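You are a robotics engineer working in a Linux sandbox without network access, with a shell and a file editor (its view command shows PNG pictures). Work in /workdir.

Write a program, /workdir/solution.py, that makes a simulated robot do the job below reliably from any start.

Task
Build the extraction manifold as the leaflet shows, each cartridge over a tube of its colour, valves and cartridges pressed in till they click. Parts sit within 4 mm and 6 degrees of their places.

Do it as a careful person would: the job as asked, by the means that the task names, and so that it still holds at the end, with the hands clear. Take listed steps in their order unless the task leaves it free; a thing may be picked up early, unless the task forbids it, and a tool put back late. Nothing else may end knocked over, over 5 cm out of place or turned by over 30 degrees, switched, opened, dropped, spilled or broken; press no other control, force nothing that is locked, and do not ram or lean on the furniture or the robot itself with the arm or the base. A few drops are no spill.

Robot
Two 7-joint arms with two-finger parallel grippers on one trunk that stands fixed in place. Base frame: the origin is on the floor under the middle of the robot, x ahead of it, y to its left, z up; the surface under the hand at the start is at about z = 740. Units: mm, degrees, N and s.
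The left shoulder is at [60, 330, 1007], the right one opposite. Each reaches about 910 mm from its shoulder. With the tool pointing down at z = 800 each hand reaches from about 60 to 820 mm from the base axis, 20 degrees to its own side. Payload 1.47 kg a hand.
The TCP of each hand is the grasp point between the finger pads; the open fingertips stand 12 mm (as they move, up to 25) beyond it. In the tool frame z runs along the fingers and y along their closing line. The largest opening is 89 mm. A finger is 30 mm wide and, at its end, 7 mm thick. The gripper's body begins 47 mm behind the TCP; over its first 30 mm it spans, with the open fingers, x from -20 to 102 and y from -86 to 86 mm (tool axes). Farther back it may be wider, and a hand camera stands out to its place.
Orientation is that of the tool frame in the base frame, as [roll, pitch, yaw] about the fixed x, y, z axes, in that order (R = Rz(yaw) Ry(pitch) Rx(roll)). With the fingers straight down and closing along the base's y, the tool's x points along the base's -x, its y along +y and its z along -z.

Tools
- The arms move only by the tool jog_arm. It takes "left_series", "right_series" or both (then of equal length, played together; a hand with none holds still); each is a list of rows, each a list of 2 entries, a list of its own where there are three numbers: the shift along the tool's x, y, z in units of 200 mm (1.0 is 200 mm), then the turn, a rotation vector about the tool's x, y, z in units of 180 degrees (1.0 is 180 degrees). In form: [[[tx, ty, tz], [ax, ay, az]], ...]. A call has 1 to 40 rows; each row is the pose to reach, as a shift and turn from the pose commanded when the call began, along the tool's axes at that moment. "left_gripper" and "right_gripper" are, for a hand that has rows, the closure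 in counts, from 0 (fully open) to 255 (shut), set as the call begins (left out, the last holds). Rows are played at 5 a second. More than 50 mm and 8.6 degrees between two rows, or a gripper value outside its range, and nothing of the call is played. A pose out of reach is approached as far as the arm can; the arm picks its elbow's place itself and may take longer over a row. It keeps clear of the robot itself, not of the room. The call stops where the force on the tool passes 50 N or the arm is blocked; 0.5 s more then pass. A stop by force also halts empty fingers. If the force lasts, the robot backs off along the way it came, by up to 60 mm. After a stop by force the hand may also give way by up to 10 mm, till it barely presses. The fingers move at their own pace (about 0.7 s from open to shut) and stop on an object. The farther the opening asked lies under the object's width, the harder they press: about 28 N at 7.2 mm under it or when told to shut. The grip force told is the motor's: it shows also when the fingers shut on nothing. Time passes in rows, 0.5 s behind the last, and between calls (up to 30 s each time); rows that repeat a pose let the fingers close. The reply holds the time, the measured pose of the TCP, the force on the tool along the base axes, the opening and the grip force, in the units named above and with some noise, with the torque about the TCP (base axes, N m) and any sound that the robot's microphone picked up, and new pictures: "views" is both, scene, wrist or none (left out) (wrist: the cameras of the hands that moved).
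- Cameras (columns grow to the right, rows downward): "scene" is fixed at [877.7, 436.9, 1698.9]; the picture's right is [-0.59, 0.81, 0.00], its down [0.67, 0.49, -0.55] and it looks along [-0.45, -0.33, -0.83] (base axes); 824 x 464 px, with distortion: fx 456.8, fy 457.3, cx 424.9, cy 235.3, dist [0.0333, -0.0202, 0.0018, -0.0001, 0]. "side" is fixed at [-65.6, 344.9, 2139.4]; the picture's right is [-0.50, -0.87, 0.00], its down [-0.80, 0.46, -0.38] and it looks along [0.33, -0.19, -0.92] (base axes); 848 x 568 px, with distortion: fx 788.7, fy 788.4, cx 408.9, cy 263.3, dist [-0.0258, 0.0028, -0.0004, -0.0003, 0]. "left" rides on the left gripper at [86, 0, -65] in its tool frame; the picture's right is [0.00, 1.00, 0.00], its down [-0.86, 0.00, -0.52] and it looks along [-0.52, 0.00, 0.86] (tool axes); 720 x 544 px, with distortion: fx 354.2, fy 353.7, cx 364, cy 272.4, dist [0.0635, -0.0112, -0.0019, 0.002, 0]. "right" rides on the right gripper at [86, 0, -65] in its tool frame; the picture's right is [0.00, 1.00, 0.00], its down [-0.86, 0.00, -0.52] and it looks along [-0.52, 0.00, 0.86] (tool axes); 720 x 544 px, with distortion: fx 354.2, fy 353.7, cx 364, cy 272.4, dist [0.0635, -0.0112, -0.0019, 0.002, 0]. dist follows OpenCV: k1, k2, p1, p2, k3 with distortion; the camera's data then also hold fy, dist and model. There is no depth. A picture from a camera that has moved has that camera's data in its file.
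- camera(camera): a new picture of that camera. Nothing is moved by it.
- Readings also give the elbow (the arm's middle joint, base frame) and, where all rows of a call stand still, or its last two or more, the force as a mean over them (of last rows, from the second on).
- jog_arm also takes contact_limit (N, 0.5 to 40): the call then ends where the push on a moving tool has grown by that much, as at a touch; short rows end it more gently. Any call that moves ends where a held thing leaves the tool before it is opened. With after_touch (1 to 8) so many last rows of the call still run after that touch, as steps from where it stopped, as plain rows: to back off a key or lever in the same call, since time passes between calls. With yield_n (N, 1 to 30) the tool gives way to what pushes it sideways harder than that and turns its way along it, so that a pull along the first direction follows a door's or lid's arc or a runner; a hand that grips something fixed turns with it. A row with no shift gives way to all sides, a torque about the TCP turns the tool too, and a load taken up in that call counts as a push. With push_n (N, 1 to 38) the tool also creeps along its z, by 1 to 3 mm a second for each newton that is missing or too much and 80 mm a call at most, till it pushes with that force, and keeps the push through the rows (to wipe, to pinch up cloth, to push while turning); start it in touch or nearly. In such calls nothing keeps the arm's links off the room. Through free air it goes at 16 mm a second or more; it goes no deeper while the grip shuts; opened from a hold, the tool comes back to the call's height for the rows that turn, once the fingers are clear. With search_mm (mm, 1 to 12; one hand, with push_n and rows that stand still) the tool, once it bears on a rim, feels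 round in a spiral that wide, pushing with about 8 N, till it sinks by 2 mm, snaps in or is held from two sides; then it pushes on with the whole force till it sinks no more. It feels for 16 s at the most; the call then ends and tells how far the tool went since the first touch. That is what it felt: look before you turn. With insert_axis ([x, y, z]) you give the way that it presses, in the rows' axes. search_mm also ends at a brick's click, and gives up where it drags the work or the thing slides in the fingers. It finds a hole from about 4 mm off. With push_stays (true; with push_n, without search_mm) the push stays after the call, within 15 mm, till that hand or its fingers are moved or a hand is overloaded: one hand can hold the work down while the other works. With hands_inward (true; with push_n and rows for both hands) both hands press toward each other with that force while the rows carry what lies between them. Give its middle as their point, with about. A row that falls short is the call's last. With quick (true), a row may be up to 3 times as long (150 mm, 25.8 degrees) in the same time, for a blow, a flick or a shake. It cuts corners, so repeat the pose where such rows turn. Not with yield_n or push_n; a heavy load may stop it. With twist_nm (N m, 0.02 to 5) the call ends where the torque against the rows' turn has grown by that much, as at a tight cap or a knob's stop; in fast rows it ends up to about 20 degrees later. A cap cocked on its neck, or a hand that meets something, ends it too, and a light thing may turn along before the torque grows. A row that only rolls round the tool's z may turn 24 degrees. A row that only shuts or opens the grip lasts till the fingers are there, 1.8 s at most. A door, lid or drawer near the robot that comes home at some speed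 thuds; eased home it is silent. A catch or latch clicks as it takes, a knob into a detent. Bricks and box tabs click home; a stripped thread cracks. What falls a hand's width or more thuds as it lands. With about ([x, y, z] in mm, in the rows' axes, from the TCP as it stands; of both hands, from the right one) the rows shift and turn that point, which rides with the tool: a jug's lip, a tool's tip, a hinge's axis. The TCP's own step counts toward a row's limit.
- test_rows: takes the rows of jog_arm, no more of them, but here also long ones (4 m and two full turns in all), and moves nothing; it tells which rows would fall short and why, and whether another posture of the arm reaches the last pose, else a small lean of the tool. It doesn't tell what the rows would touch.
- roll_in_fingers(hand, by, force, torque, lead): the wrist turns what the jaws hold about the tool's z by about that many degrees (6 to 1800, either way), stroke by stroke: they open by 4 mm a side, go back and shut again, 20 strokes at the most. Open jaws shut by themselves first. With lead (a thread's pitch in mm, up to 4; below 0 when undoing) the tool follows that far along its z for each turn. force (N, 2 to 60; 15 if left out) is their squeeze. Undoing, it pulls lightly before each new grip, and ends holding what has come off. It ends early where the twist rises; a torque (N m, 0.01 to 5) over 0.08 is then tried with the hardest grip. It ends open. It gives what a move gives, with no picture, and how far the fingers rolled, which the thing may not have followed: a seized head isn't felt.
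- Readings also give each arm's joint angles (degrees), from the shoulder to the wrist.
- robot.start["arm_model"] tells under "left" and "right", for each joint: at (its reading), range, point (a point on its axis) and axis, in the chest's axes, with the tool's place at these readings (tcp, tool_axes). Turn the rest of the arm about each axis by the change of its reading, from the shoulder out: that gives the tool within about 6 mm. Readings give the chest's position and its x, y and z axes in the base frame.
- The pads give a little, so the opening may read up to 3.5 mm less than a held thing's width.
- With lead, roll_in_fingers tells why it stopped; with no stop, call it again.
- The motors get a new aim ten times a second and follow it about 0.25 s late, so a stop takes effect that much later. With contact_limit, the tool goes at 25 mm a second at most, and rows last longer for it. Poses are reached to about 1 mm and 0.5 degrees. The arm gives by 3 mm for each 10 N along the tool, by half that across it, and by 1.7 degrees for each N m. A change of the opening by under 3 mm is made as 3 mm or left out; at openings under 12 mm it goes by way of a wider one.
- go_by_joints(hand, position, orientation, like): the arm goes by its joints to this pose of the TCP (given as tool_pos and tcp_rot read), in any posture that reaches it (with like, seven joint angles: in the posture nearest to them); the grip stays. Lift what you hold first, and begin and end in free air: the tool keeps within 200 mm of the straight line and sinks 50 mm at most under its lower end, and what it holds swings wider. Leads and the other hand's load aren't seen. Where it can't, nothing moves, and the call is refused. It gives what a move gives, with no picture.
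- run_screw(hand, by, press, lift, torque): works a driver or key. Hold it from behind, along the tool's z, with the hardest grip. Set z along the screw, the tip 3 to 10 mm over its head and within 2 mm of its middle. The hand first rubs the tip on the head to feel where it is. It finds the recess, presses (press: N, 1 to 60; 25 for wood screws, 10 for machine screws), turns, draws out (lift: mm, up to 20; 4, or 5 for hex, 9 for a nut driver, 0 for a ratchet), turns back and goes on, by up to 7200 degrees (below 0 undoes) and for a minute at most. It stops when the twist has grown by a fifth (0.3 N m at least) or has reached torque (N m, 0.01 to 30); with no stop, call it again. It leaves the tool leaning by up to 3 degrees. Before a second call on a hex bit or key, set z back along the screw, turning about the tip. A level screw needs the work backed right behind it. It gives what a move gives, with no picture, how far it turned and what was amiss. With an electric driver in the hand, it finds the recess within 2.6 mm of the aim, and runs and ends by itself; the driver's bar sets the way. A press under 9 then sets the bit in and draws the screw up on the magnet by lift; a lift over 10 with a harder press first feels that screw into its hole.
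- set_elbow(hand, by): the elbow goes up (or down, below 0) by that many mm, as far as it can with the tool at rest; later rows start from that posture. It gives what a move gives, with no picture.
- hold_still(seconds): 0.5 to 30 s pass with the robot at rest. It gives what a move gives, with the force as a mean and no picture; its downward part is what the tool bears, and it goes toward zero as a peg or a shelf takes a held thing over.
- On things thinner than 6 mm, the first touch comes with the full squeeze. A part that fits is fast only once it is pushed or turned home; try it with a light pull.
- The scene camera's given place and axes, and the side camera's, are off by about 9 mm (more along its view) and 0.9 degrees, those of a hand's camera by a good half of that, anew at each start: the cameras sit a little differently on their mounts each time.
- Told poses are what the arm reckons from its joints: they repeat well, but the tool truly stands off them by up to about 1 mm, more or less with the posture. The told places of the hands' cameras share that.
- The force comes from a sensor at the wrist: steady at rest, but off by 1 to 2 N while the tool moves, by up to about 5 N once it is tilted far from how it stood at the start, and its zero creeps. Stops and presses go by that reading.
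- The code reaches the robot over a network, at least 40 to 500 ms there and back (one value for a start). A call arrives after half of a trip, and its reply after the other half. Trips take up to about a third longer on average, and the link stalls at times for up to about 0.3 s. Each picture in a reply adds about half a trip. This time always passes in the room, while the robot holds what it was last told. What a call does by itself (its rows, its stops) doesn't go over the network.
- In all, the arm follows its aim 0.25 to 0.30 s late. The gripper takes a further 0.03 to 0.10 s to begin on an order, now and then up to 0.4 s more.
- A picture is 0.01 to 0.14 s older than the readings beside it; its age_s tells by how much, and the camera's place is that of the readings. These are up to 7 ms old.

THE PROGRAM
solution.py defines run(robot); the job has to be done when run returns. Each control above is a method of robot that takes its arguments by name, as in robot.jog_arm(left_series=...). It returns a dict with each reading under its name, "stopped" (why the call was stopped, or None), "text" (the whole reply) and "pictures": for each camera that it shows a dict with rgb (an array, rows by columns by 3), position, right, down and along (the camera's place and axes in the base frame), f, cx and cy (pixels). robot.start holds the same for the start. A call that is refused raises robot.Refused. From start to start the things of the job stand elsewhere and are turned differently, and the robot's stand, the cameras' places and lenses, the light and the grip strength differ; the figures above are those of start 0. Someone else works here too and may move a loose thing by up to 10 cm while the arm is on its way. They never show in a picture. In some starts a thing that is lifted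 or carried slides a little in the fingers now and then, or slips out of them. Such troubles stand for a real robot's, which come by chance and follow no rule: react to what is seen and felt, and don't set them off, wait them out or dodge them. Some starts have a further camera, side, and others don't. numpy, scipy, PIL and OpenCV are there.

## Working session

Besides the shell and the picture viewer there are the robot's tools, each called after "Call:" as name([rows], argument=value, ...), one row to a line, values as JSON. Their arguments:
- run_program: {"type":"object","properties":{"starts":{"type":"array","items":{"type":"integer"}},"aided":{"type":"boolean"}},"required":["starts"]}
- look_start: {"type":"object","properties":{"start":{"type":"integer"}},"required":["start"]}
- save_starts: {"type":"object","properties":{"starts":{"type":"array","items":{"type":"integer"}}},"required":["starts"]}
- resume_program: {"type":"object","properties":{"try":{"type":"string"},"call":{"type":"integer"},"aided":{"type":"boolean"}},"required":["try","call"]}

Start 0 reads:
time: 0.0
left_tool_pos: [407.8, 219.4, 1026.0]
left_tcp_rot: [-180.0, 0.1, -180.0]
left_ft_force: [0.0, 0.0, 0.0]
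left_wrist_torque: [0.0, 0.0, 0.0]
left_width: 88.8
left_grip_force: 0.0
left_joint angles: [82.2, -38.7, -49.5, 127.3, -28.8, 81.3, -135.5]
left_elbow: [78.0, 491.0, 1257.0]
right_tool_pos: [442.3, -135.4, 1035.3]
right_tcp_rot: [-179.9, 0.0, -179.9]
right_ft_force: [0.0, 0.0, 0.0]
right_wrist_torque: [0.0, 0.0, 0.0]
right_width: 88.8
right_grip_force: 0.1
right_joint angles: [59.8, -11.2, -29.9, 115.9, -5.9, 74.0, -148.1]
right_elbow: [76.0, -354.1, 1303.0]
chest position: [0.1, -0.0, 1007.0]
chest axes: [[1.0, 0.0, 0.0], [0.0, 1.0, 0.0], [0.0, 0.0, 1.0]]
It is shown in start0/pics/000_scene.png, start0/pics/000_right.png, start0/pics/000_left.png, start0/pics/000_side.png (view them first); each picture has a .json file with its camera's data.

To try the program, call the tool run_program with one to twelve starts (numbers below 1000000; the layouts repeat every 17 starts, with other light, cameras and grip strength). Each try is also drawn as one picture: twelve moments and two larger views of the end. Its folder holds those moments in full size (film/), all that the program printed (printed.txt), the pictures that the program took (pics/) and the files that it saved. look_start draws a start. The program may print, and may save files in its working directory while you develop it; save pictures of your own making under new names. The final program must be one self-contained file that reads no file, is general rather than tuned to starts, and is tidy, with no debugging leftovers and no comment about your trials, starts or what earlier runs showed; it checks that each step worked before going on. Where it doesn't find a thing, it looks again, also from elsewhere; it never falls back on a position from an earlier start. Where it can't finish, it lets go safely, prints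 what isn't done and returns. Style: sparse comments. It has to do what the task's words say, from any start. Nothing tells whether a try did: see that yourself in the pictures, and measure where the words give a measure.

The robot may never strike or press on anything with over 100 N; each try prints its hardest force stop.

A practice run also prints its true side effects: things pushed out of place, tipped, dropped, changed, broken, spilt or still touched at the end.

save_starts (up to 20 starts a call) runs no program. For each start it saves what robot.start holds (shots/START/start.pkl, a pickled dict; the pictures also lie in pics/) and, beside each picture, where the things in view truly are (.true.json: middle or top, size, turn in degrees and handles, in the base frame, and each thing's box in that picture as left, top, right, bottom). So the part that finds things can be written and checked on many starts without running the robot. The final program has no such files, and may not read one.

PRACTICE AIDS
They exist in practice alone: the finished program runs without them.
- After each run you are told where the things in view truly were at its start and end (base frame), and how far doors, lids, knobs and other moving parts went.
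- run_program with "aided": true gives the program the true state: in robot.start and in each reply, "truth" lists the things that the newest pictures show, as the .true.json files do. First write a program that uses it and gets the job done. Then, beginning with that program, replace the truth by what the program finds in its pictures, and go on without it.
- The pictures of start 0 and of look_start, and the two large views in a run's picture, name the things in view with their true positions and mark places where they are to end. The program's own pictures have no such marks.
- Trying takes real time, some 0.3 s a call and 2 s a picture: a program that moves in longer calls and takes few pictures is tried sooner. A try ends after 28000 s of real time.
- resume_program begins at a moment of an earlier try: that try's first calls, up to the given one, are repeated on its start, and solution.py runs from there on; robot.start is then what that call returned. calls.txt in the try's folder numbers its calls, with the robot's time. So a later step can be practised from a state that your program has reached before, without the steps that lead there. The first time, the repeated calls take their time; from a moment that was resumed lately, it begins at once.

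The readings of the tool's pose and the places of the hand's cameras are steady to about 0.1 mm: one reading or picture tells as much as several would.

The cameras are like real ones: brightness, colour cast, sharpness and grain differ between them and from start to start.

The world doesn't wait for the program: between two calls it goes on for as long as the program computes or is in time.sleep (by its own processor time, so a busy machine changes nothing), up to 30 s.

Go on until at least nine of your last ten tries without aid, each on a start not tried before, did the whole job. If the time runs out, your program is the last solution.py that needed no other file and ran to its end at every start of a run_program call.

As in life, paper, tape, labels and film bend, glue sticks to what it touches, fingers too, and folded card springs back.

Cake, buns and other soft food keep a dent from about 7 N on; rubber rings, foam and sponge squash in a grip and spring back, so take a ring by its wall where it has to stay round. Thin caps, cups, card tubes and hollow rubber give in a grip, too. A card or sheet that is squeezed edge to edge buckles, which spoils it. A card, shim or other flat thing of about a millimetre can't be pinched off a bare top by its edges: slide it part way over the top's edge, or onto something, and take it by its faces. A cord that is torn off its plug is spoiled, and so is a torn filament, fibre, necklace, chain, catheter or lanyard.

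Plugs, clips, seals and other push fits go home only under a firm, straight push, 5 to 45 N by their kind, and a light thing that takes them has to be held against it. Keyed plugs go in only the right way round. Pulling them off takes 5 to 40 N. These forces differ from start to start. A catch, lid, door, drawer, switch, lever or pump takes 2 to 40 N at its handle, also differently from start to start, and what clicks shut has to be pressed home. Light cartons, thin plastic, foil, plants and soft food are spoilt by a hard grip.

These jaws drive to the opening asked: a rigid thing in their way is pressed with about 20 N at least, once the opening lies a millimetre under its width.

```bash
cd /workdir; ls -laR . | head -50; cat start0/pics/*.json; nproc; free -g; python3 -V
```

```text
.:
total 16
drwxr-xr-x  4 agent agent 4096 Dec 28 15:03 .
drwxr-xr-x 22 root  root  4096 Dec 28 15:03 ..
drwxr-xr-x  2 agent agent 4096 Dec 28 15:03 pics
drwxr-xr-x  3 agent agent 4096 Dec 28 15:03 start0

./pics:
total 8
drwxr-xr-x 2 agent agent 4096 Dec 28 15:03 .
drwxr-xr-x 4 agent agent 4096 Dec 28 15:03 ..

./start0:
total 12
drwxr-xr-x 3 agent agent 4096 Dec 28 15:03 .
drwxr-xr-x 4 agent agent 4096 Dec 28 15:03 ..
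drwxr-xr-x 2 agent agent 4096 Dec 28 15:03 pics

./start0/pics:
total 2328
drwxr-xr-x 2 agent agent   4096 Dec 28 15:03 .
drwxr-xr-x 3 agent agent   4096 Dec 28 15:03 ..
-rw-r--r-- 1 agent agent    269 Jan  1  1970 000_left.json
-rw-r--r-- 1 agent agent 481276 Jan  1  1970 000_left.png
-rw-r--r-- 1 agent agent    272 Jan  1  1970 000_right.json
-rw-r--r-- 1 agent agent 512667 Jan  1  1970 000_right.png
-rw-r--r-- 1 agent agent    274 Jan  1  1970 000_scene.json
-rw-r--r-- 1 agent agent 591691 Jan  1  1970 000_scene.png
-rw-r--r-- 1 agent agent    276 Jan  1  1970 000_side.json
-rw-r--r-- 1 agent agent 764504 Jan  1  1970 000_side.png
{"position": [321.2, 219.2, 1091.9], "right": [-0.0, 1.0, 0.0005], "down": [0.8551, -0.0003, 0.5183], "along": [0.5183, 0.0005, -0.8551], "f": 354.2, "cx": 364.0, "cy": 272.4, "fy": 353.7, "dist": [0.0635, -0.0112, -0.0019, 0.002, 0], "model": "radial", "age_s": 0.044}{"position": [356.6, -135.5, 1099.7], "right": [-0.0019, 1.0, -0.0017], "down": [0.856, 0.0025, 0.5169], "along": [0.5169, -0.0006, -0.856], "f": 354.2, "cx": 364.0, "cy": 272.4, "fy": 353.7, "dist": [0.0635, -0.0112, -0.0019, 0.002, 0], "model": "radial", "age_s": 0.038}{"position": [877.7, 436.9, 1698.9], "right": [-0.5897, 0.8076, 0.0], "down": [0.6731, 0.4915, -0.5526], "along": [-0.4462, -0.3259, -0.8335], "f": 456.8, "cx": 424.9, "cy": 235.3, "fy": 457.3, "dist": [0.0333, -0.0202, 0.0018, -0.0001, 0], "model": "radial", "age_s": 0.04}{"position": [-65.6, 344.9, 2139.4], "right": [-0.5003, -0.8658, 0.0], "down": [-0.7994, 0.462, -0.3842], "along": [0.3326, -0.1922, -0.9233], "f": 788.7, "cx": 408.9, "cy": 263.3, "fy": 788.4, "dist": [-0.0258, 0.0028, -0.0004, -0.0003, 0], "model": "radial", "age_s": 0.029}2
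               total        used        free      shared  buff/cache   available
Mem:               3           0           3           0           0           3
Swap:              0           0           0
Python 3.13.15
```

View /workdir/start0/pics/000_scene.png

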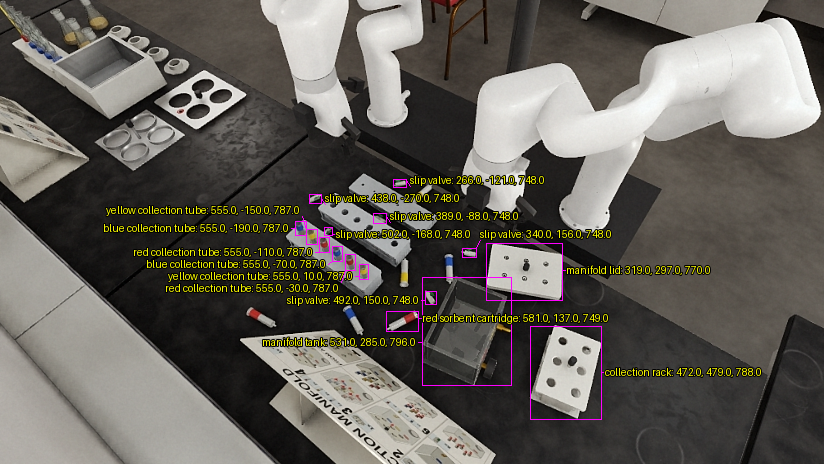

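View /workdir/start0/pics/000_right.png

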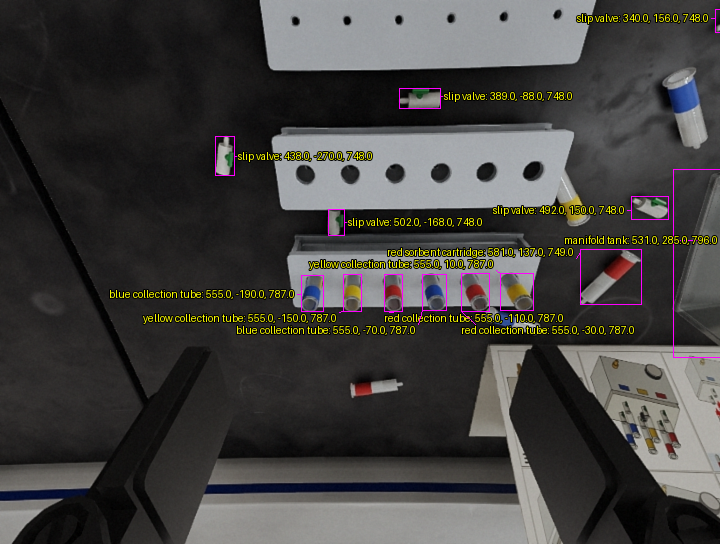

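View /workdir/start0/pics/000_left.png

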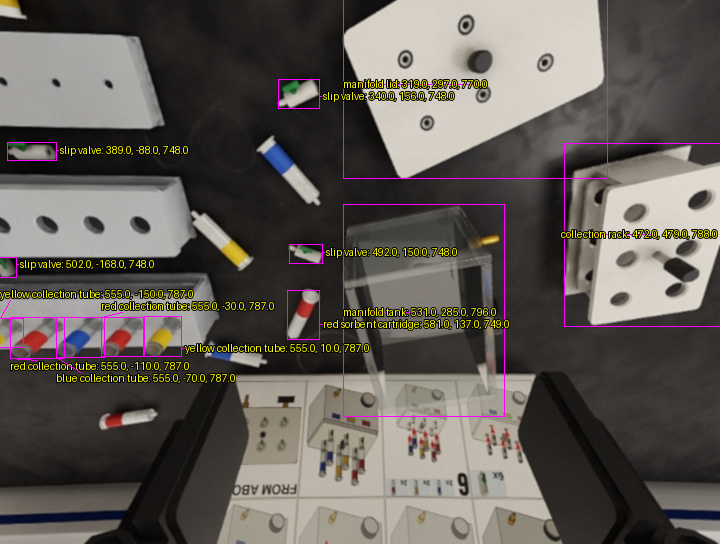

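View /workdir/start0/pics/000_side.png

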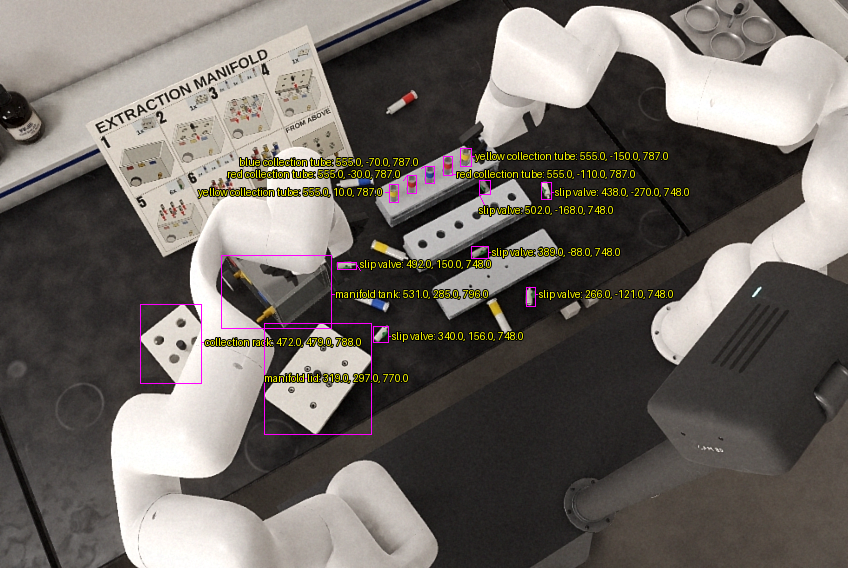

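Call:
save_starts(starts=[0,1,2,3,4,5,6,7,8,9,10,11,12,13,14,15,16])

```text
shots/0: start.pkl, pics/000_scene.true.json, pics/000_right.true.json, pics/000_left.true.json, pics/000_side.true.json
shots/1: start.pkl, pics/000_scene.true.json, pics/000_right.true.json, pics/000_left.true.json, pics/000_side.true.json
shots/2: start.pkl, pics/000_scene.true.json, pics/000_right.true.json, pics/000_left.true.json, pics/000_side.true.json
shots/3: start.pkl, pics/000_scene.true.json, pics/000_right.true.json, pics/000_left.true.json, pics/000_side.true.json
shots/4: start.pkl, pics/000_scene.true.json, pics/000_right.true.json, pics/000_left.true.json, pics/000_side.true.json
shots/5: start.pkl, pics/000_scene.true.json, pics/000_right.true.json, pics/000_left.true.json, pics/000_side.true.json
shots/6: start.pkl, pics/000_scene.true.json, pics/000_right.true.json, pics/000_left.true.json, pics/000_side.true.json
shots/7: start.pkl, pics/000_scene.true.json, pics/000_right.true.json, pics/000_left.true.json, pics/000_side.true.json
shots/8: start.pkl, pics/000_scene.true.json, pics/000_right.true.json, pics/000_left.true.json, pics/000_side.true.json
shots/9: start.pkl, pics/000_scene.true.json, pics/000_right.true.json, pics/000_left.true.json, pics/000_side.true.json
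shots/10: start.pkl, pics/000_scene.true.json, pics/000_right.true.json, pics/000_left.true.json, pics/000_side.true.json
shots/11: start.pkl, pics/000_scene.true.json, pics/000_right.true.json, pics/000_left.true.json, pics/000_side.true.json
shots/12: start.pkl, pics/000_scene.true.json, pics/000_right.true.json, pics/000_left.true.json, pics/000_side.true.json
shots/13: start.pkl, pics/000_scene.true.json, pics/000_right.true.json, pics/000_left.true.json, pics/000_side.true.json
shots/14: start.pkl, pics/000_scene.true.json, pics/000_right.true.json, pics/000_left.true.json, pics/000_side.true.json
shots/15: start.pkl, pics/000_scene.true.json, pics/000_right.true.json, pics/000_left.true.json, pics/000_side.true.json
shots/16: start.pkl, pics/000_scene.true.json, pics/000_right.true.json, pics/000_left.true.json, pics/000_side.true.json
```

```bash
cd /workdir; ls -R shots | head -40; cat shots/0/pics/*scene*.true.json
```

```text
shots:
0
1
10
11
12
13
14
15
16
2
3
4
5
6
7
8
9

shots/0:
pics
start.pkl

shots/0/pics:
000_left.json
000_left.png
000_left.true.json
000_right.json
000_right.png
000_right.true.json
000_scene.json
000_scene.png
000_scene.true.json
000_side.json
000_side.png
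000_side.true.json

shots/1:
pics
start.pkl
{"time_s": 0.0, "things": [{"name": "manifold tank", "centre": [531.0, 285.0, 796.0], "size": [166.0, 146.0, 113.0], "yaw": -168.0, "tilt": 0, "foot_top_z": [740.0, 853.0], "box": [422, 277, 511, 385]}, {"name": "collection rack", "centre": [472.0, 479.0, 788.0], "size": [147.0, 97.0, 96.0], "yaw": -167.0, "tilt": 0, "foot_top_z": [740.0, 836.0], "box": [530, 326, 601, 419]}, {"name": "manifold lid", "centre": [319.0, 297.0, 770.0], "size": [166.0, 116.0, 59.0], "yaw": 115.0, "tilt": 0, "foot_top_z": [740.0, 799.0], "box": [486, 243, 562, 300]}, {"name": "red collection tube", "centre": [555.0, -110.0, 787.0], "size": [16.0, 16.0, 85.0], "yaw": 90.0, "tilt": 0, "foot_top_z": [745.0, 830.0], "box": [319, 237, 329, 252]}, {"name": "yellow collection tube", "centre": [555.0, 10.0, 787.0], "size": [16.0, 16.0, 85.0], "yaw": 90.0, "tilt": 0, "foot_top_z": [745.0, 830.0], "box": [359, 264, 368, 279]}, {"name": "blue collection tube", "centre": [555.0, -190.0, 787.0], "size": [16.0, 16.0, 85.0], "yaw": 90.0, "tilt": 0, "foot_top_z": [745.0, 830.0], "box": [295, 221, 306, 235]}, {"name": "red collection tube", "centre": [555.0, -30.0, 787.0], "size": [16.0, 16.0, 85.0], "yaw": 90.0, "tilt": 0, "foot_top_z": [745.0, 830.0], "box": [345, 254, 355, 270]}, {"name": "yellow collection tube", "centre": [555.0, -150.0, 787.0], "size": [16.0, 16.0, 85.0], "yaw": 90.0, "tilt": 0, "foot_top_z": [745.0, 830.0], "box": [306, 229, 317, 244]}, {"name": "blue collection tube", "centre": [555.0, -70.0, 787.0], "size": [16.0, 16.0, 85.0], "yaw": 90.0, "tilt": 0, "foot_top_z": [745.0, 830.0], "box": [332, 246, 342, 261]}, {"name": "slip valve", "centre": [502.0, -168.0, 748.0], "size": [12.0, 19.0, 35.0], "yaw": -95.0, "tilt": 90, "foot_top_z": [737.0,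 759.0], "box": [324, 227, 332, 235]}, {"name": "slip valve", "centre": [340.0, 156.0, 748.0], "size": [12.0, 19.0, 35.0], "yaw": 22.0, "tilt": 90, "foot_top_z": [737.0, 759.0], "box": [462, 248, 476, 257]}, {"name": "slip valve", "centre": [389.0, -88.0, 748.0], "size": [12.0, 19.0, 35.0], "yaw": 0.0, "tilt": 90, "foot_top_z": [737.0, 759.0], "box": [373, 213, 386, 223]}, {"name": "slip valve", "centre": [266.0, -121.0, 748.0], "size": [12.0, 19.0, 35.0], "yaw": 54.0, "tilt": 90, "foot_top_z": [737.0, 759.0], "box": [393, 179, 406, 187]}, {"name": "slip valve", "centre": [492.0, 150.0, 748.0], "size": [12.0, 19.0, 35.0], "yaw": -24.0, "tilt": 90, "foot_top_z": [737.0, 759.0], "box": [425, 291, 436, 304]}, {"name": "slip valve", "centre": [438.0, -270.0, 748.0], "size": [12.0, 19.0, 35.0], "yaw": -109.0, "tilt": 90, "foot_top_z": [737.0, 759.0], "box": [309, 194, 321, 203]}, {"name": "red sorbent cartridge", "centre": [581.0, 137.0, 749.0], "size": [20.0, 20.0, 74.0], "yaw": -25.0, "tilt": 88, "foot_top_z": [738.0, 760.0], "box": [386, 311, 418, 331]}]}
```

```bash
cd /workdir; python3 -c "
import pickle,json,glob
s=pickle.load(open('shots/0/start.pkl','rb'))
for k,v in s.items():
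    if k=='pictures':
        for c,p in v.items(): print(c,{a:(b.shape if hasattr(b,'shape') and a=='rgb' else b) for a,b in p.items()})
    else: print(k,v)
for i in range(17):
    seen={}
    for f in glob.glob(f'shots/{i}/pics/*.true.json'):
        for t in json.load(open(f))['things']:
            seen[(t['name'],tuple(t['centre']))]=t
    print('---',i)
    for k in sorted(seen):
        t=seen[k]
        if i<2 or 'manifold' in k[0] or 'rack' in k[0]: print({a:b for a,b in t.items() if a!='box'})
"

```

```text
stopped None
text time: 0.0
left_tool_pos: [407.8, 219.4, 1026.0]
left_tcp_rot: [-180.0, 0.1, -180.0]
left_ft_force: [0.0, 0.0, 0.0]
left_wrist_torque: [0.0, 0.0, 0.0]
left_width: 88.8
left_grip_force: 0.0
left_joint angles: [82.2, -38.7, -49.5, 127.3, -28.8, 81.3, -135.5]
left_elbow: [78.0, 491.0, 1257.0]
right_tool_pos: [442.3, -135.4, 1035.3]
right_tcp_rot: [-179.9, 0.0, -179.9]
right_ft_force: [0.0, 0.0, 0.0]
right_wrist_torque: [0.0, 0.0, 0.0]
right_width: 88.8
right_grip_force: 0.1
right_joint angles: [59.8, -11.2, -29.9, 115.9, -5.9, 74.0, -148.1]
right_elbow: [76.0, -354.1, 1303.0]
chest position: [0.1, -0.0, 1007.0]
chest axes: [[1.0, 0.0, 0.0], [0.0, 1.0, 0.0], [0.0, 0.0, 1.0]]
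time 0.0
left_tool_pos [407.8, 219.4, 1026.0]
left_tcp_rot [-180.0, 0.1, -180.0]
left_ft_force [0.0, 0.0, 0.0]
left_wrist_torque [0.0, 0.0, 0.0]
left_width 88.8
left_grip_force 0.0
left_joint angles [82.2, -38.7, -49.5, 127.3, -28.8, 81.3, -135.5]
left_elbow [78.0, 491.0, 1257.0]
right_tool_pos [442.3, -135.4, 1035.3]
right_tcp_rot [-179.9, 0.0, -179.9]
right_ft_force [0.0, 0.0, 0.0]
right_wrist_torque [0.0, 0.0, 0.0]
right_width 88.8
right_grip_force 0.1
right_joint angles [59.8, -11.2, -29.9, 115.9, -5.9, 74.0, -148.1]
right_elbow [76.0, -354.1, 1303.0]
chest position [0.1, -0.0, 1007.0]
chest axes [[1.0, 0.0, 0.0], [0.0, 1.0, 0.0], [0.0, 0.0, 1.0]]
scene {'position': array([ 877.7,  436.9, 1698.9]), 'right': array([-0.5897,  0.8076,  0.    ]), 'down': array([ 0.6731,  0.4915, -0.5526]), 'along': array([-0.4462, -0.3259, -0.8335]), 'f': 456.8, 'cx': 424.9, 'cy': 235.3, 'fy': 457.3, 'dist': array([ 0.0333, -0.0202,  0.0018, -0.0001,  0.    ]), 'model': 'radial', 'age_s': 0.04, 'rgb': (464, 824, 3)}
right {'position': array([ 356.6, -135.5, 1099.7]), 'right': array([-0.0019,  1.    , -0.0017]), 'down': array([0.856 , 0.0025, 0.5169]), 'along': array([ 5.169e-01, -6.000e-04, -8.560e-01]), 'f': 354.2, 'cx': 364.0, 'cy': 272.4, 'fy': 353.7, 'dist': array([ 0.0635, -0.0112, -0.0019,  0.002 ,  0.    ]), 'model': 'radial', 'age_s': 0.038, 'rgb': (544, 720, 3)}
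left {'position': array([ 321.2,  219.2, 1091.9]), 'right': array([-0.e+00,  1.e+00,  5.e-04]), 'down': array([ 8.551e-01, -3.000e-04,  5.183e-01]), 'along': array([ 5.183e-01,  5.000e-04, -8.551e-01]), 'f': 354.2, 'cx': 364.0, 'cy': 272.4, 'fy': 353.7, 'dist': array([ 0.0635, -0.0112, -0.0019,  0.002 ,  0.    ]), 'model': 'radial', 'age_s': 0.044, 'rgb': (544, 720, 3)}
side {'position': array([ -65.6,  344.9, 2139.4]), 'right': array([-0.5003, -0.8658,  0.    ]), 'down': array([-0.7994,  0.462 , -0.3842]), 'along': array([ 0.3326, -0.1922, -0.9233]), 'f': 788.7, 'cx': 408.9, 'cy': 263.3, 'fy': 788.4, 'dist': array([-0.0258,  0.0028, -0.0004, -0.0003,  0.    ]), 'model': 'radial', 'age_s': 0.029, 'rgb': (568, 848, 3)}
arm_model {'left': {'at': [82.16, -38.69, -49.47, 127.34, -28.77, 81.29, -135.48], 'range': [[-175.0, 175.0], [-116.0, 118.0], [-175.0, 175.0], [-3.0, 181.0], [-175.0, 175.0], [-95.0, 178.0], [-175.0, 175.0]], 'point': [[60.0, 330.0, 0.0], [60.0, 330.0, 0.0], [35.0, 511.5, 228.7], [78.2, 490.5, 250.0], [353.1, 272.7, 265.7], [353.1, 272.7, 265.7], [407.5, 219.4, 168.8]], 'axis': [[0.0, 0.0, -1.0], [0.9907, 0.1363, 0.0], [0.0852, -0.6193, -0.7805], [0.5629, 0.6763, -0.4751], [-0.7053, 0.6928, 0.1503], [0.7008, 0.7133, 0.0008], [-0.0013, 0.0002, 1.0]], 'slides': [False, False, False, False, False, False, False], 'tcp': [407.7, 219.4, 19.0], 'tool_axes': [[-1.0, -0.0005, -0.0013], [-0.0005, 1.0, -0.0002], [0.0013, -0.0002, -1.0]]}, 'right': {'at': [59.8, -11.22, -29.94, 115.94, -5.91, 73.98, -148.15], 'range': [[-175.0, 175.0], [-116.0, 118.0], [-175.0, 175.0], [-3.0, 181.0], [-175.0, 175.0], [-95.0, 178.0], [-175.0, 175.0]], 'point': [[60.0, -330.0, 0.0], [60.0, -330.0, 0.0], [31.3, -379.3, 287.4], [76.4, -353.9, 296.3], [377.9, -175.1, 275.3], [377.9, -175.1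, 275.3], [442.3, -135.1, 178.2]], 'axis': [[0.0, 0.0, 1.0], [-0.8643, 0.503, 0.0], [-0.0979, -0.1682, 0.9809], [-0.5027, 0.859, 0.0971], [0.8152, 0.5084, -0.2775], [-0.5296, 0.8482, -0.0018], [-0.0004, -0.0023, -1.0]], 'slides': [False, False, False, False, False, False, False], 'tcp': [442.3, -135.4, 28.4], 'tool_axes': [[-1.0, -0.0022, 0.0004], [-0.0022, 1.0, -0.0023], [-0.0004, -0.0023, -1.0]]}}
--- 0
{'name': 'blue collection tube', 'centre': [555.0, -190.0, 787.0], 'size': [16.0, 16.0, 85.0], 'yaw': 90.0, 'tilt': 0, 'foot_top_z': [745.0, 830.0]}
{'name': 'blue collection tube', 'centre': [555.0, -70.0, 787.0], 'size': [16.0, 16.0, 85.0], 'yaw': 90.0, 'tilt': 0, 'foot_top_z': [745.0, 830.0]}
{'name': 'collection rack', 'centre': [472.0, 479.0, 788.0], 'size': [147.0, 97.0, 96.0], 'yaw': -167.0, 'tilt': 0, 'foot_top_z': [740.0, 836.0]}
{'name': 'manifold lid', 'centre': [319.0, 297.0, 770.0], 'size': [166.0, 116.0, 59.0], 'yaw': 115.0, 'tilt': 0, 'foot_top_z': [740.0, 799.0]}
{'name': 'manifold tank', 'centre': [531.0, 285.0, 796.0], 'size': [166.0, 146.0, 113.0], 'yaw': -168.0, 'tilt': 0, 'foot_top_z': [740.0, 853.0]}
{'name': 'red collection tube', 'centre': [555.0, -110.0, 787.0], 'size': [16.0, 16.0, 85.0], 'yaw': 90.0, 'tilt': 0, 'foot_top_z': [745.0, 830.0]}
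{'name': 'red collection tube', 'centre': [555.0, -30.0, 787.0], 'size': [16.0, 16.0, 85.0], 'yaw': 90.0, 'tilt': 0, 'foot_top_z': [745.0, 830.0]}
{'name': 'red sorbent cartridge', 'centre': [581.0, 137.0, 749.0], 'size': [20.0, 20.0, 74.0], 'yaw': -25.0, 'tilt': 88, 'foot_top_z': [738.0, 760.0]}
{'name': 'slip valve', 'centre': [266.0, -121.0, 748.0], 'size': [12.0, 19.0, 35.0], 'yaw': 54.0, 'tilt': 90, 'foot_top_z': [737.0, 759.0]}
{'name': 'slip valve', 'centre': [340.0, 156.0, 748.0], 'size': [12.0, 19.0, 35.0], 'yaw': 22.0, 'tilt': 90, 'foot_top_z': [737.0, 759.0]}
{'name': 'slip valve', 'centre': [389.0, -88.0, 748.0], 'size': [12.0, 19.0, 35.0], 'yaw': 0.0, 'tilt': 90, 'foot_top_z': [737.0, 759.0]}
{'name': 'slip valve', 'centre': [438.0, -270.0, 748.0], 'size': [12.0, 19.0, 35.0], 'yaw': -109.0, 'tilt': 90, 'foot_top_z': [737.0, 759.0]}
{'name': 'slip valve', 'centre': [492.0, 150.0, 748.0], 'size': [12.0, 19.0, 35.0], 'yaw': -24.0, 'tilt': 90, 'foot_top_z': [737.0, 759.0]}
{'name': 'slip valve', 'centre': [502.0, -168.0, 748.0], 'size': [12.0, 19.0, 35.0], 'yaw': -95.0, 'tilt': 90, 'foot_top_z': [737.0, 759.0]}
{'name': 'yellow collection tube', 'centre': [555.0, -150.0, 787.0], 'size': [16.0, 16.0, 85.0], 'yaw': 90.0, 'tilt': 0, 'foot_top_z': [745.0, 830.0]}
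{'name': 'yellow collection tube', 'centre': [555.0, 10.0, 787.0], 'size': [16.0, 16.0, 85.0], 'yaw': 90.0, 'tilt': 0, 'foot_top_z': [745.0, 830.0]}
--- 1
{'name': 'blue collection tube', 'centre': [586.0, -223.0, 787.0], 'size': [16.0, 16.0, 85.0], 'yaw': 90.0, 'tilt': 0, 'foot_top_z': [745.0, 830.0]}
{'name': 'blue collection tube', 'centre': [586.0, -103.0, 787.0], 'size': [16.0, 16.0, 85.0], 'yaw': 90.0, 'tilt': 0, 'foot_top_z': [745.0, 830.0]}
{'name': 'collection rack', 'centre': [538.0, 355.0, 788.0], 'size': [147.0, 97.0, 96.0], 'yaw': -50.0, 'tilt': 0, 'foot_top_z': [740.0, 836.0]}
{'name': 'manifold lid', 'centre': [354.0, 420.0, 770.0], 'size': [166.0, 116.0, 59.0], 'yaw': -86.0, 'tilt': 0, 'foot_top_z': [740.0, 799.0]}
{'name': 'manifold tank', 'centre': [456.0, 174.0, 796.0], 'size': [166.0, 146.0, 113.0], 'yaw': 176.0, 'tilt': 0, 'foot_top_z': [740.0, 853.0]}
{'name': 'red collection tube', 'centre': [586.0, -143.0, 787.0], 'size': [16.0, 16.0, 85.0], 'yaw': 90.0, 'tilt': 0, 'foot_top_z': [745.0, 830.0]}
{'name': 'red collection tube', 'centre': [586.0, -63.0, 787.0], 'size': [16.0, 16.0, 85.0], 'yaw': 90.0, 'tilt': 0, 'foot_top_z': [745.0, 830.0]}
{'name': 'red sorbent cartridge', 'centre': [657.0, 53.0, 749.0], 'size': [20.0, 20.0, 74.0], 'yaw': 78.0, 'tilt': 88, 'foot_top_z': [738.0, 760.0]}
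{'name': 'slip valve', 'centre': [291.0, -141.0, 748.0], 'size': [12.0, 19.0, 35.0], 'yaw': 146.0, 'tilt': 90, 'foot_top_z': [737.0, 759.0]}
{'name': 'slip valve', 'centre': [314.0, -87.0, 748.0], 'size': [12.0, 19.0, 35.0], 'yaw': 152.0, 'tilt': 90, 'foot_top_z': [737.0, 759.0]}
{'name': 'slip valve', 'centre': [324.0, -226.0, 748.0], 'size': [12.0, 19.0, 35.0], 'yaw': -179.0, 'tilt': 90, 'foot_top_z': [737.0, 759.0]}
{'name': 'slip valve', 'centre': [376.0, -249.0, 748.0], 'size': [12.0, 19.0, 35.0], 'yaw': -91.0, 'tilt': 90, 'foot_top_z': [737.0, 759.0]}
{'name': 'slip valve', 'centre': [433.0, 8.0, 748.0], 'size': [12.0, 19.0, 35.0], 'yaw': 2.0, 'tilt': 90, 'foot_top_z': [737.0, 759.0]}
{'name': 'slip valve', 'centre': [659.0, 237.0, 748.0], 'size': [12.0, 19.0, 35.0], 'yaw': -130.0, 'tilt': 90, 'foot_top_z': [737.0, 759.0]}
{'name': 'yellow collection tube', 'centre': [586.0, -183.0, 787.0], 'size': [16.0, 16.0, 85.0], 'yaw': 90.0, 'tilt': 0, 'foot_top_z': [745.0, 830.0]}
{'name': 'yellow collection tube', 'centre': [586.0, -23.0, 787.0], 'size': [16.0, 16.0, 85.0], 'yaw': 90.0, 'tilt': 0, 'foot_top_z': [745.0, 830.0]}
--- 2
{'name': 'collection rack', 'centre': [544.0, 433.0, 788.0], 'size': [147.0, 97.0, 96.0], 'yaw': 174.0, 'tilt': 0, 'foot_top_z': [740.0, 836.0]}
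{'name': 'manifold lid', 'centre': [316.0, 296.0, 770.0], 'size': [166.0, 116.0, 59.0], 'yaw': 169.0, 'tilt': 0, 'foot_top_z': [740.0, 799.0]}
{'name': 'manifold tank', 'centre': [540.0, 250.0, 796.0], 'size': [166.0, 146.0, 113.0], 'yaw': 93.0, 'tilt': 0, 'foot_top_z': [740.0, 853.0]}
--- 3
{'name': 'collection rack', 'centre': [663.0, 439.0, 788.0], 'size': [147.0, 97.0, 96.0], 'yaw': 31.0, 'tilt': 0, 'foot_top_z': [740.0, 836.0]}
{'name': 'manifold lid', 'centre': [381.0, 510.0, 770.0], 'size': [166.0, 116.0, 59.0], 'yaw': 131.0, 'tilt': 0, 'foot_top_z': [740.0, 799.0]}
{'name': 'manifold tank', 'centre': [391.0, 263.0, 796.0], 'size': [166.0, 146.0, 113.0], 'yaw': 16.0, 'tilt': 0, 'foot_top_z': [740.0, 853.0]}
--- 4
{'name': 'collection rack', 'centre': [700.0, 494.0, 788.0], 'size': [147.0, 97.0, 96.0], 'yaw': -47.0, 'tilt': 0, 'foot_top_z': [740.0, 836.0]}
{'name': 'manifold lid', 'centre': [421.0, 490.0, 770.0], 'size': [166.0, 116.0, 59.0], 'yaw': -123.0, 'tilt': 0, 'foot_top_z': [740.0, 799.0]}
{'name': 'manifold tank', 'centre': [361.0, 240.0, 796.0], 'size': [166.0, 146.0, 113.0], 'yaw': 0.0, 'tilt': 0, 'foot_top_z': [740.0, 853.0]}
--- 5
{'name': 'collection rack', 'centre': [643.0, 509.0, 788.0], 'size': [147.0, 97.0, 96.0], 'yaw': 105.0, 'tilt': 0, 'foot_top_z': [740.0, 836.0]}
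{'name': 'manifold lid', 'centre': [466.0, 553.0, 770.0], 'size': [166.0, 116.0, 59.0], 'yaw': 100.0, 'tilt': 0, 'foot_top_z': [740.0, 799.0]}
{'name': 'manifold tank', 'centre': [487.0, 300.0, 796.0], 'size': [166.0, 146.0, 113.0], 'yaw': -104.0, 'tilt': 0, 'foot_top_z': [740.0, 853.0]}
--- 6
{'name': 'collection rack', 'centre': [643.0, 420.0, 788.0], 'size': [147.0, 97.0, 96.0], 'yaw': -155.0, 'tilt': 0, 'foot_top_z': [740.0, 836.0]}
{'name': 'manifold lid', 'centre': [442.0, 441.0, 770.0], 'size': [166.0, 116.0, 59.0], 'yaw': 159.0, 'tilt': 0, 'foot_top_z': [740.0, 799.0]}
{'name': 'manifold tank', 'centre': [473.0, 214.0, 796.0], 'size': [166.0, 146.0, 113.0], 'yaw': 89.0, 'tilt': 0, 'foot_top_z': [740.0, 853.0]}
--- 7
{'name': 'collection rack', 'centre': [694.0, 443.0, 788.0], 'size': [147.0, 97.0, 96.0], 'yaw': 87.0, 'tilt': 0, 'foot_top_z': [740.0, 836.0]}
{'name': 'manifold lid', 'centre': [476.0, 469.0, 770.0], 'size': [166.0, 116.0, 59.0], 'yaw': 35.0, 'tilt': 0, 'foot_top_z': [740.0, 799.0]}
{'name': 'manifold tank', 'centre': [559.0, 179.0, 796.0], 'size': [166.0, 146.0, 113.0], 'yaw': 159.0, 'tilt': 0, 'foot_top_z': [740.0, 853.0]}
--- 8
{'name': 'collection rack', 'centre': [690.0, 405.0, 788.0], 'size': [147.0, 97.0, 96.0], 'yaw': -177.0, 'tilt': 0, 'foot_top_z': [740.0, 836.0]}
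{'name': 'manifold lid', 'centre': [466.0, 417.0, 770.0], 'size': [166.0, 116.0, 59.0], 'yaw': 72.0, 'tilt': 0, 'foot_top_z': [740.0, 799.0]}
{'name': 'manifold tank', 'centre': [504.0, 180.0, 796.0], 'size': [166.0, 146.0, 113.0], 'yaw': 59.0, 'tilt': 0, 'foot_top_z': [740.0, 853.0]}
--- 9
{'name': 'collection rack', 'centre': [557.0, 351.0, 788.0], 'size': [147.0, 97.0, 96.0], 'yaw': -78.0, 'tilt': 0, 'foot_top_z': [740.0, 836.0]}
{'name': 'manifold lid', 'centre': [452.0, 573.0, 770.0], 'size': [166.0, 116.0, 59.0], 'yaw': 113.0, 'tilt': 0, 'foot_top_z': [740.0, 799.0]}
{'name': 'manifold tank', 'centre': [371.0, 257.0, 796.0], 'size': [166.0, 146.0, 113.0], 'yaw': -169.0, 'tilt': 0, 'foot_top_z': [740.0, 853.0]}
--- 10
{'name': 'collection rack', 'centre': [552.0, 473.0, 788.0], 'size': [147.0, 97.0, 96.0], 'yaw': 124.0, 'tilt': 0, 'foot_top_z': [740.0, 836.0]}
{'name': 'manifold lid', 'centre': [375.0, 466.0, 770.0], 'size': [166.0, 116.0, 59.0], 'yaw': -95.0, 'tilt': 0, 'foot_top_z': [740.0, 799.0]}
{'name': 'manifold tank', 'centre': [556.0, 219.0, 796.0], 'size': [166.0, 146.0, 113.0], 'yaw': -49.0, 'tilt': 0, 'foot_top_z': [740.0, 853.0]}
--- 11
{'name': 'collection rack', 'centre': [554.0, 528.0, 788.0], 'size': [147.0, 97.0, 96.0], 'yaw': 113.0, 'tilt': 0, 'foot_top_z': [740.0, 836.0]}
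{'name': 'manifold lid', 'centre': [354.0, 533.0, 770.0], 'size': [166.0, 116.0, 59.0], 'yaw': -42.0, 'tilt': 0, 'foot_top_z': [740.0, 799.0]}
{'name': 'manifold tank', 'centre': [550.0, 290.0, 796.0], 'size': [166.0, 146.0, 113.0], 'yaw': -91.0, 'tilt': 0, 'foot_top_z': [740.0, 853.0]}
--- 12
{'name': 'collection rack', 'centre': [595.0, 345.0, 788.0], 'size': [147.0, 97.0, 96.0], 'yaw': -99.0, 'tilt': 0, 'foot_top_z': [740.0, 836.0]}
{'name': 'manifold lid', 'centre': [427.0, 382.0, 770.0], 'size': [166.0, 116.0, 59.0], 'yaw': -80.0, 'tilt': 0, 'foot_top_z': [740.0, 799.0]}
{'name': 'manifold tank', 'centre': [568.0, 94.0, 796.0], 'size': [166.0, 146.0, 113.0], 'yaw': 10.0, 'tilt': 0, 'foot_top_z': [740.0, 853.0]}
--- 13
{'name': 'collection rack', 'centre': [529.0, 387.0, 788.0], 'size': [147.0, 97.0, 96.0], 'yaw': -95.0, 'tilt': 0, 'foot_top_z': [740.0, 836.0]}
{'name': 'manifold lid', 'centre': [341.0, 374.0, 770.0], 'size': [166.0, 116.0, 59.0], 'yaw': -52.0, 'tilt': 0, 'foot_top_z': [740.0, 799.0]}
{'name': 'manifold tank', 'centre': [546.0, 167.0, 796.0], 'size': [166.0, 146.0, 113.0], 'yaw': -177.0, 'tilt': 0, 'foot_top_z': [740.0, 853.0]}
--- 14
{'name': 'collection rack', 'centre': [616.0, 462.0, 788.0], 'size': [147.0, 97.0, 96.0], 'yaw': -146.0, 'tilt': 0, 'foot_top_z': [740.0, 836.0]}
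{'name': 'manifold lid', 'centre': [429.0, 441.0, 770.0], 'size': [166.0, 116.0, 59.0], 'yaw': 74.0, 'tilt': 0, 'foot_top_z': [740.0, 799.0]}
{'name': 'manifold tank', 'centre': [550.0, 202.0, 796.0], 'size': [166.0, 146.0, 113.0], 'yaw': 2.0, 'tilt': 0, 'foot_top_z': [740.0, 853.0]}
--- 15
{'name': 'collection rack', 'centre': [568.0, 465.0, 788.0], 'size': [147.0, 97.0, 96.0], 'yaw': 109.0, 'tilt': 0, 'foot_top_z': [740.0, 836.0]}
{'name': 'manifold lid', 'centre': [385.0, 479.0, 770.0], 'size': [166.0, 116.0, 59.0], 'yaw': -86.0, 'tilt': 0, 'foot_top_z': [740.0, 799.0]}
{'name': 'manifold tank', 'centre': [524.0, 216.0, 796.0], 'size': [166.0, 146.0, 113.0], 'yaw': -101.0, 'tilt': 0, 'foot_top_z': [740.0, 853.0]}
--- 16
{'name': 'collection rack', 'centre': [589.0, 347.0, 788.0], 'size': [147.0, 97.0, 96.0], 'yaw': -171.0, 'tilt': 0, 'foot_top_z': [740.0, 836.0]}
{'name': 'manifold lid', 'centre': [389.0, 454.0, 770.0], 'size': [166.0, 116.0, 59.0], 'yaw': -46.0, 'tilt': 0, 'foot_top_z': [740.0, 799.0]}
{'name': 'manifold tank', 'centre': [444.0, 159.0, 796.0], 'size': [166.0, 146.0, 113.0], 'yaw': -148.0, 'tilt': 0, 'foot_top_z': [740.0, 853.0]}
```

```bash
cd /workdir; mkdir -p tmp; python3 -c "
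import cv2,numpy as np
for g,ids in enumerate([range(0,6),range(6,12),list(range(12,17))+[0]]):
    ims=[cv2.imread(f'shots/{i}/pics/000_scene.png') for i in ids]
    for im,i in zip(ims,ids): cv2.putText(im,str(i),(10,30),0,1,(0,255,0),2)
    cv2.imwrite(f'tmp/m{g}.png',np.vstack([np.hstack(ims[k:k+2]) for k in (0,2,4)]))
"; pip list 2>/dev/null
```

```text
(no output)
```

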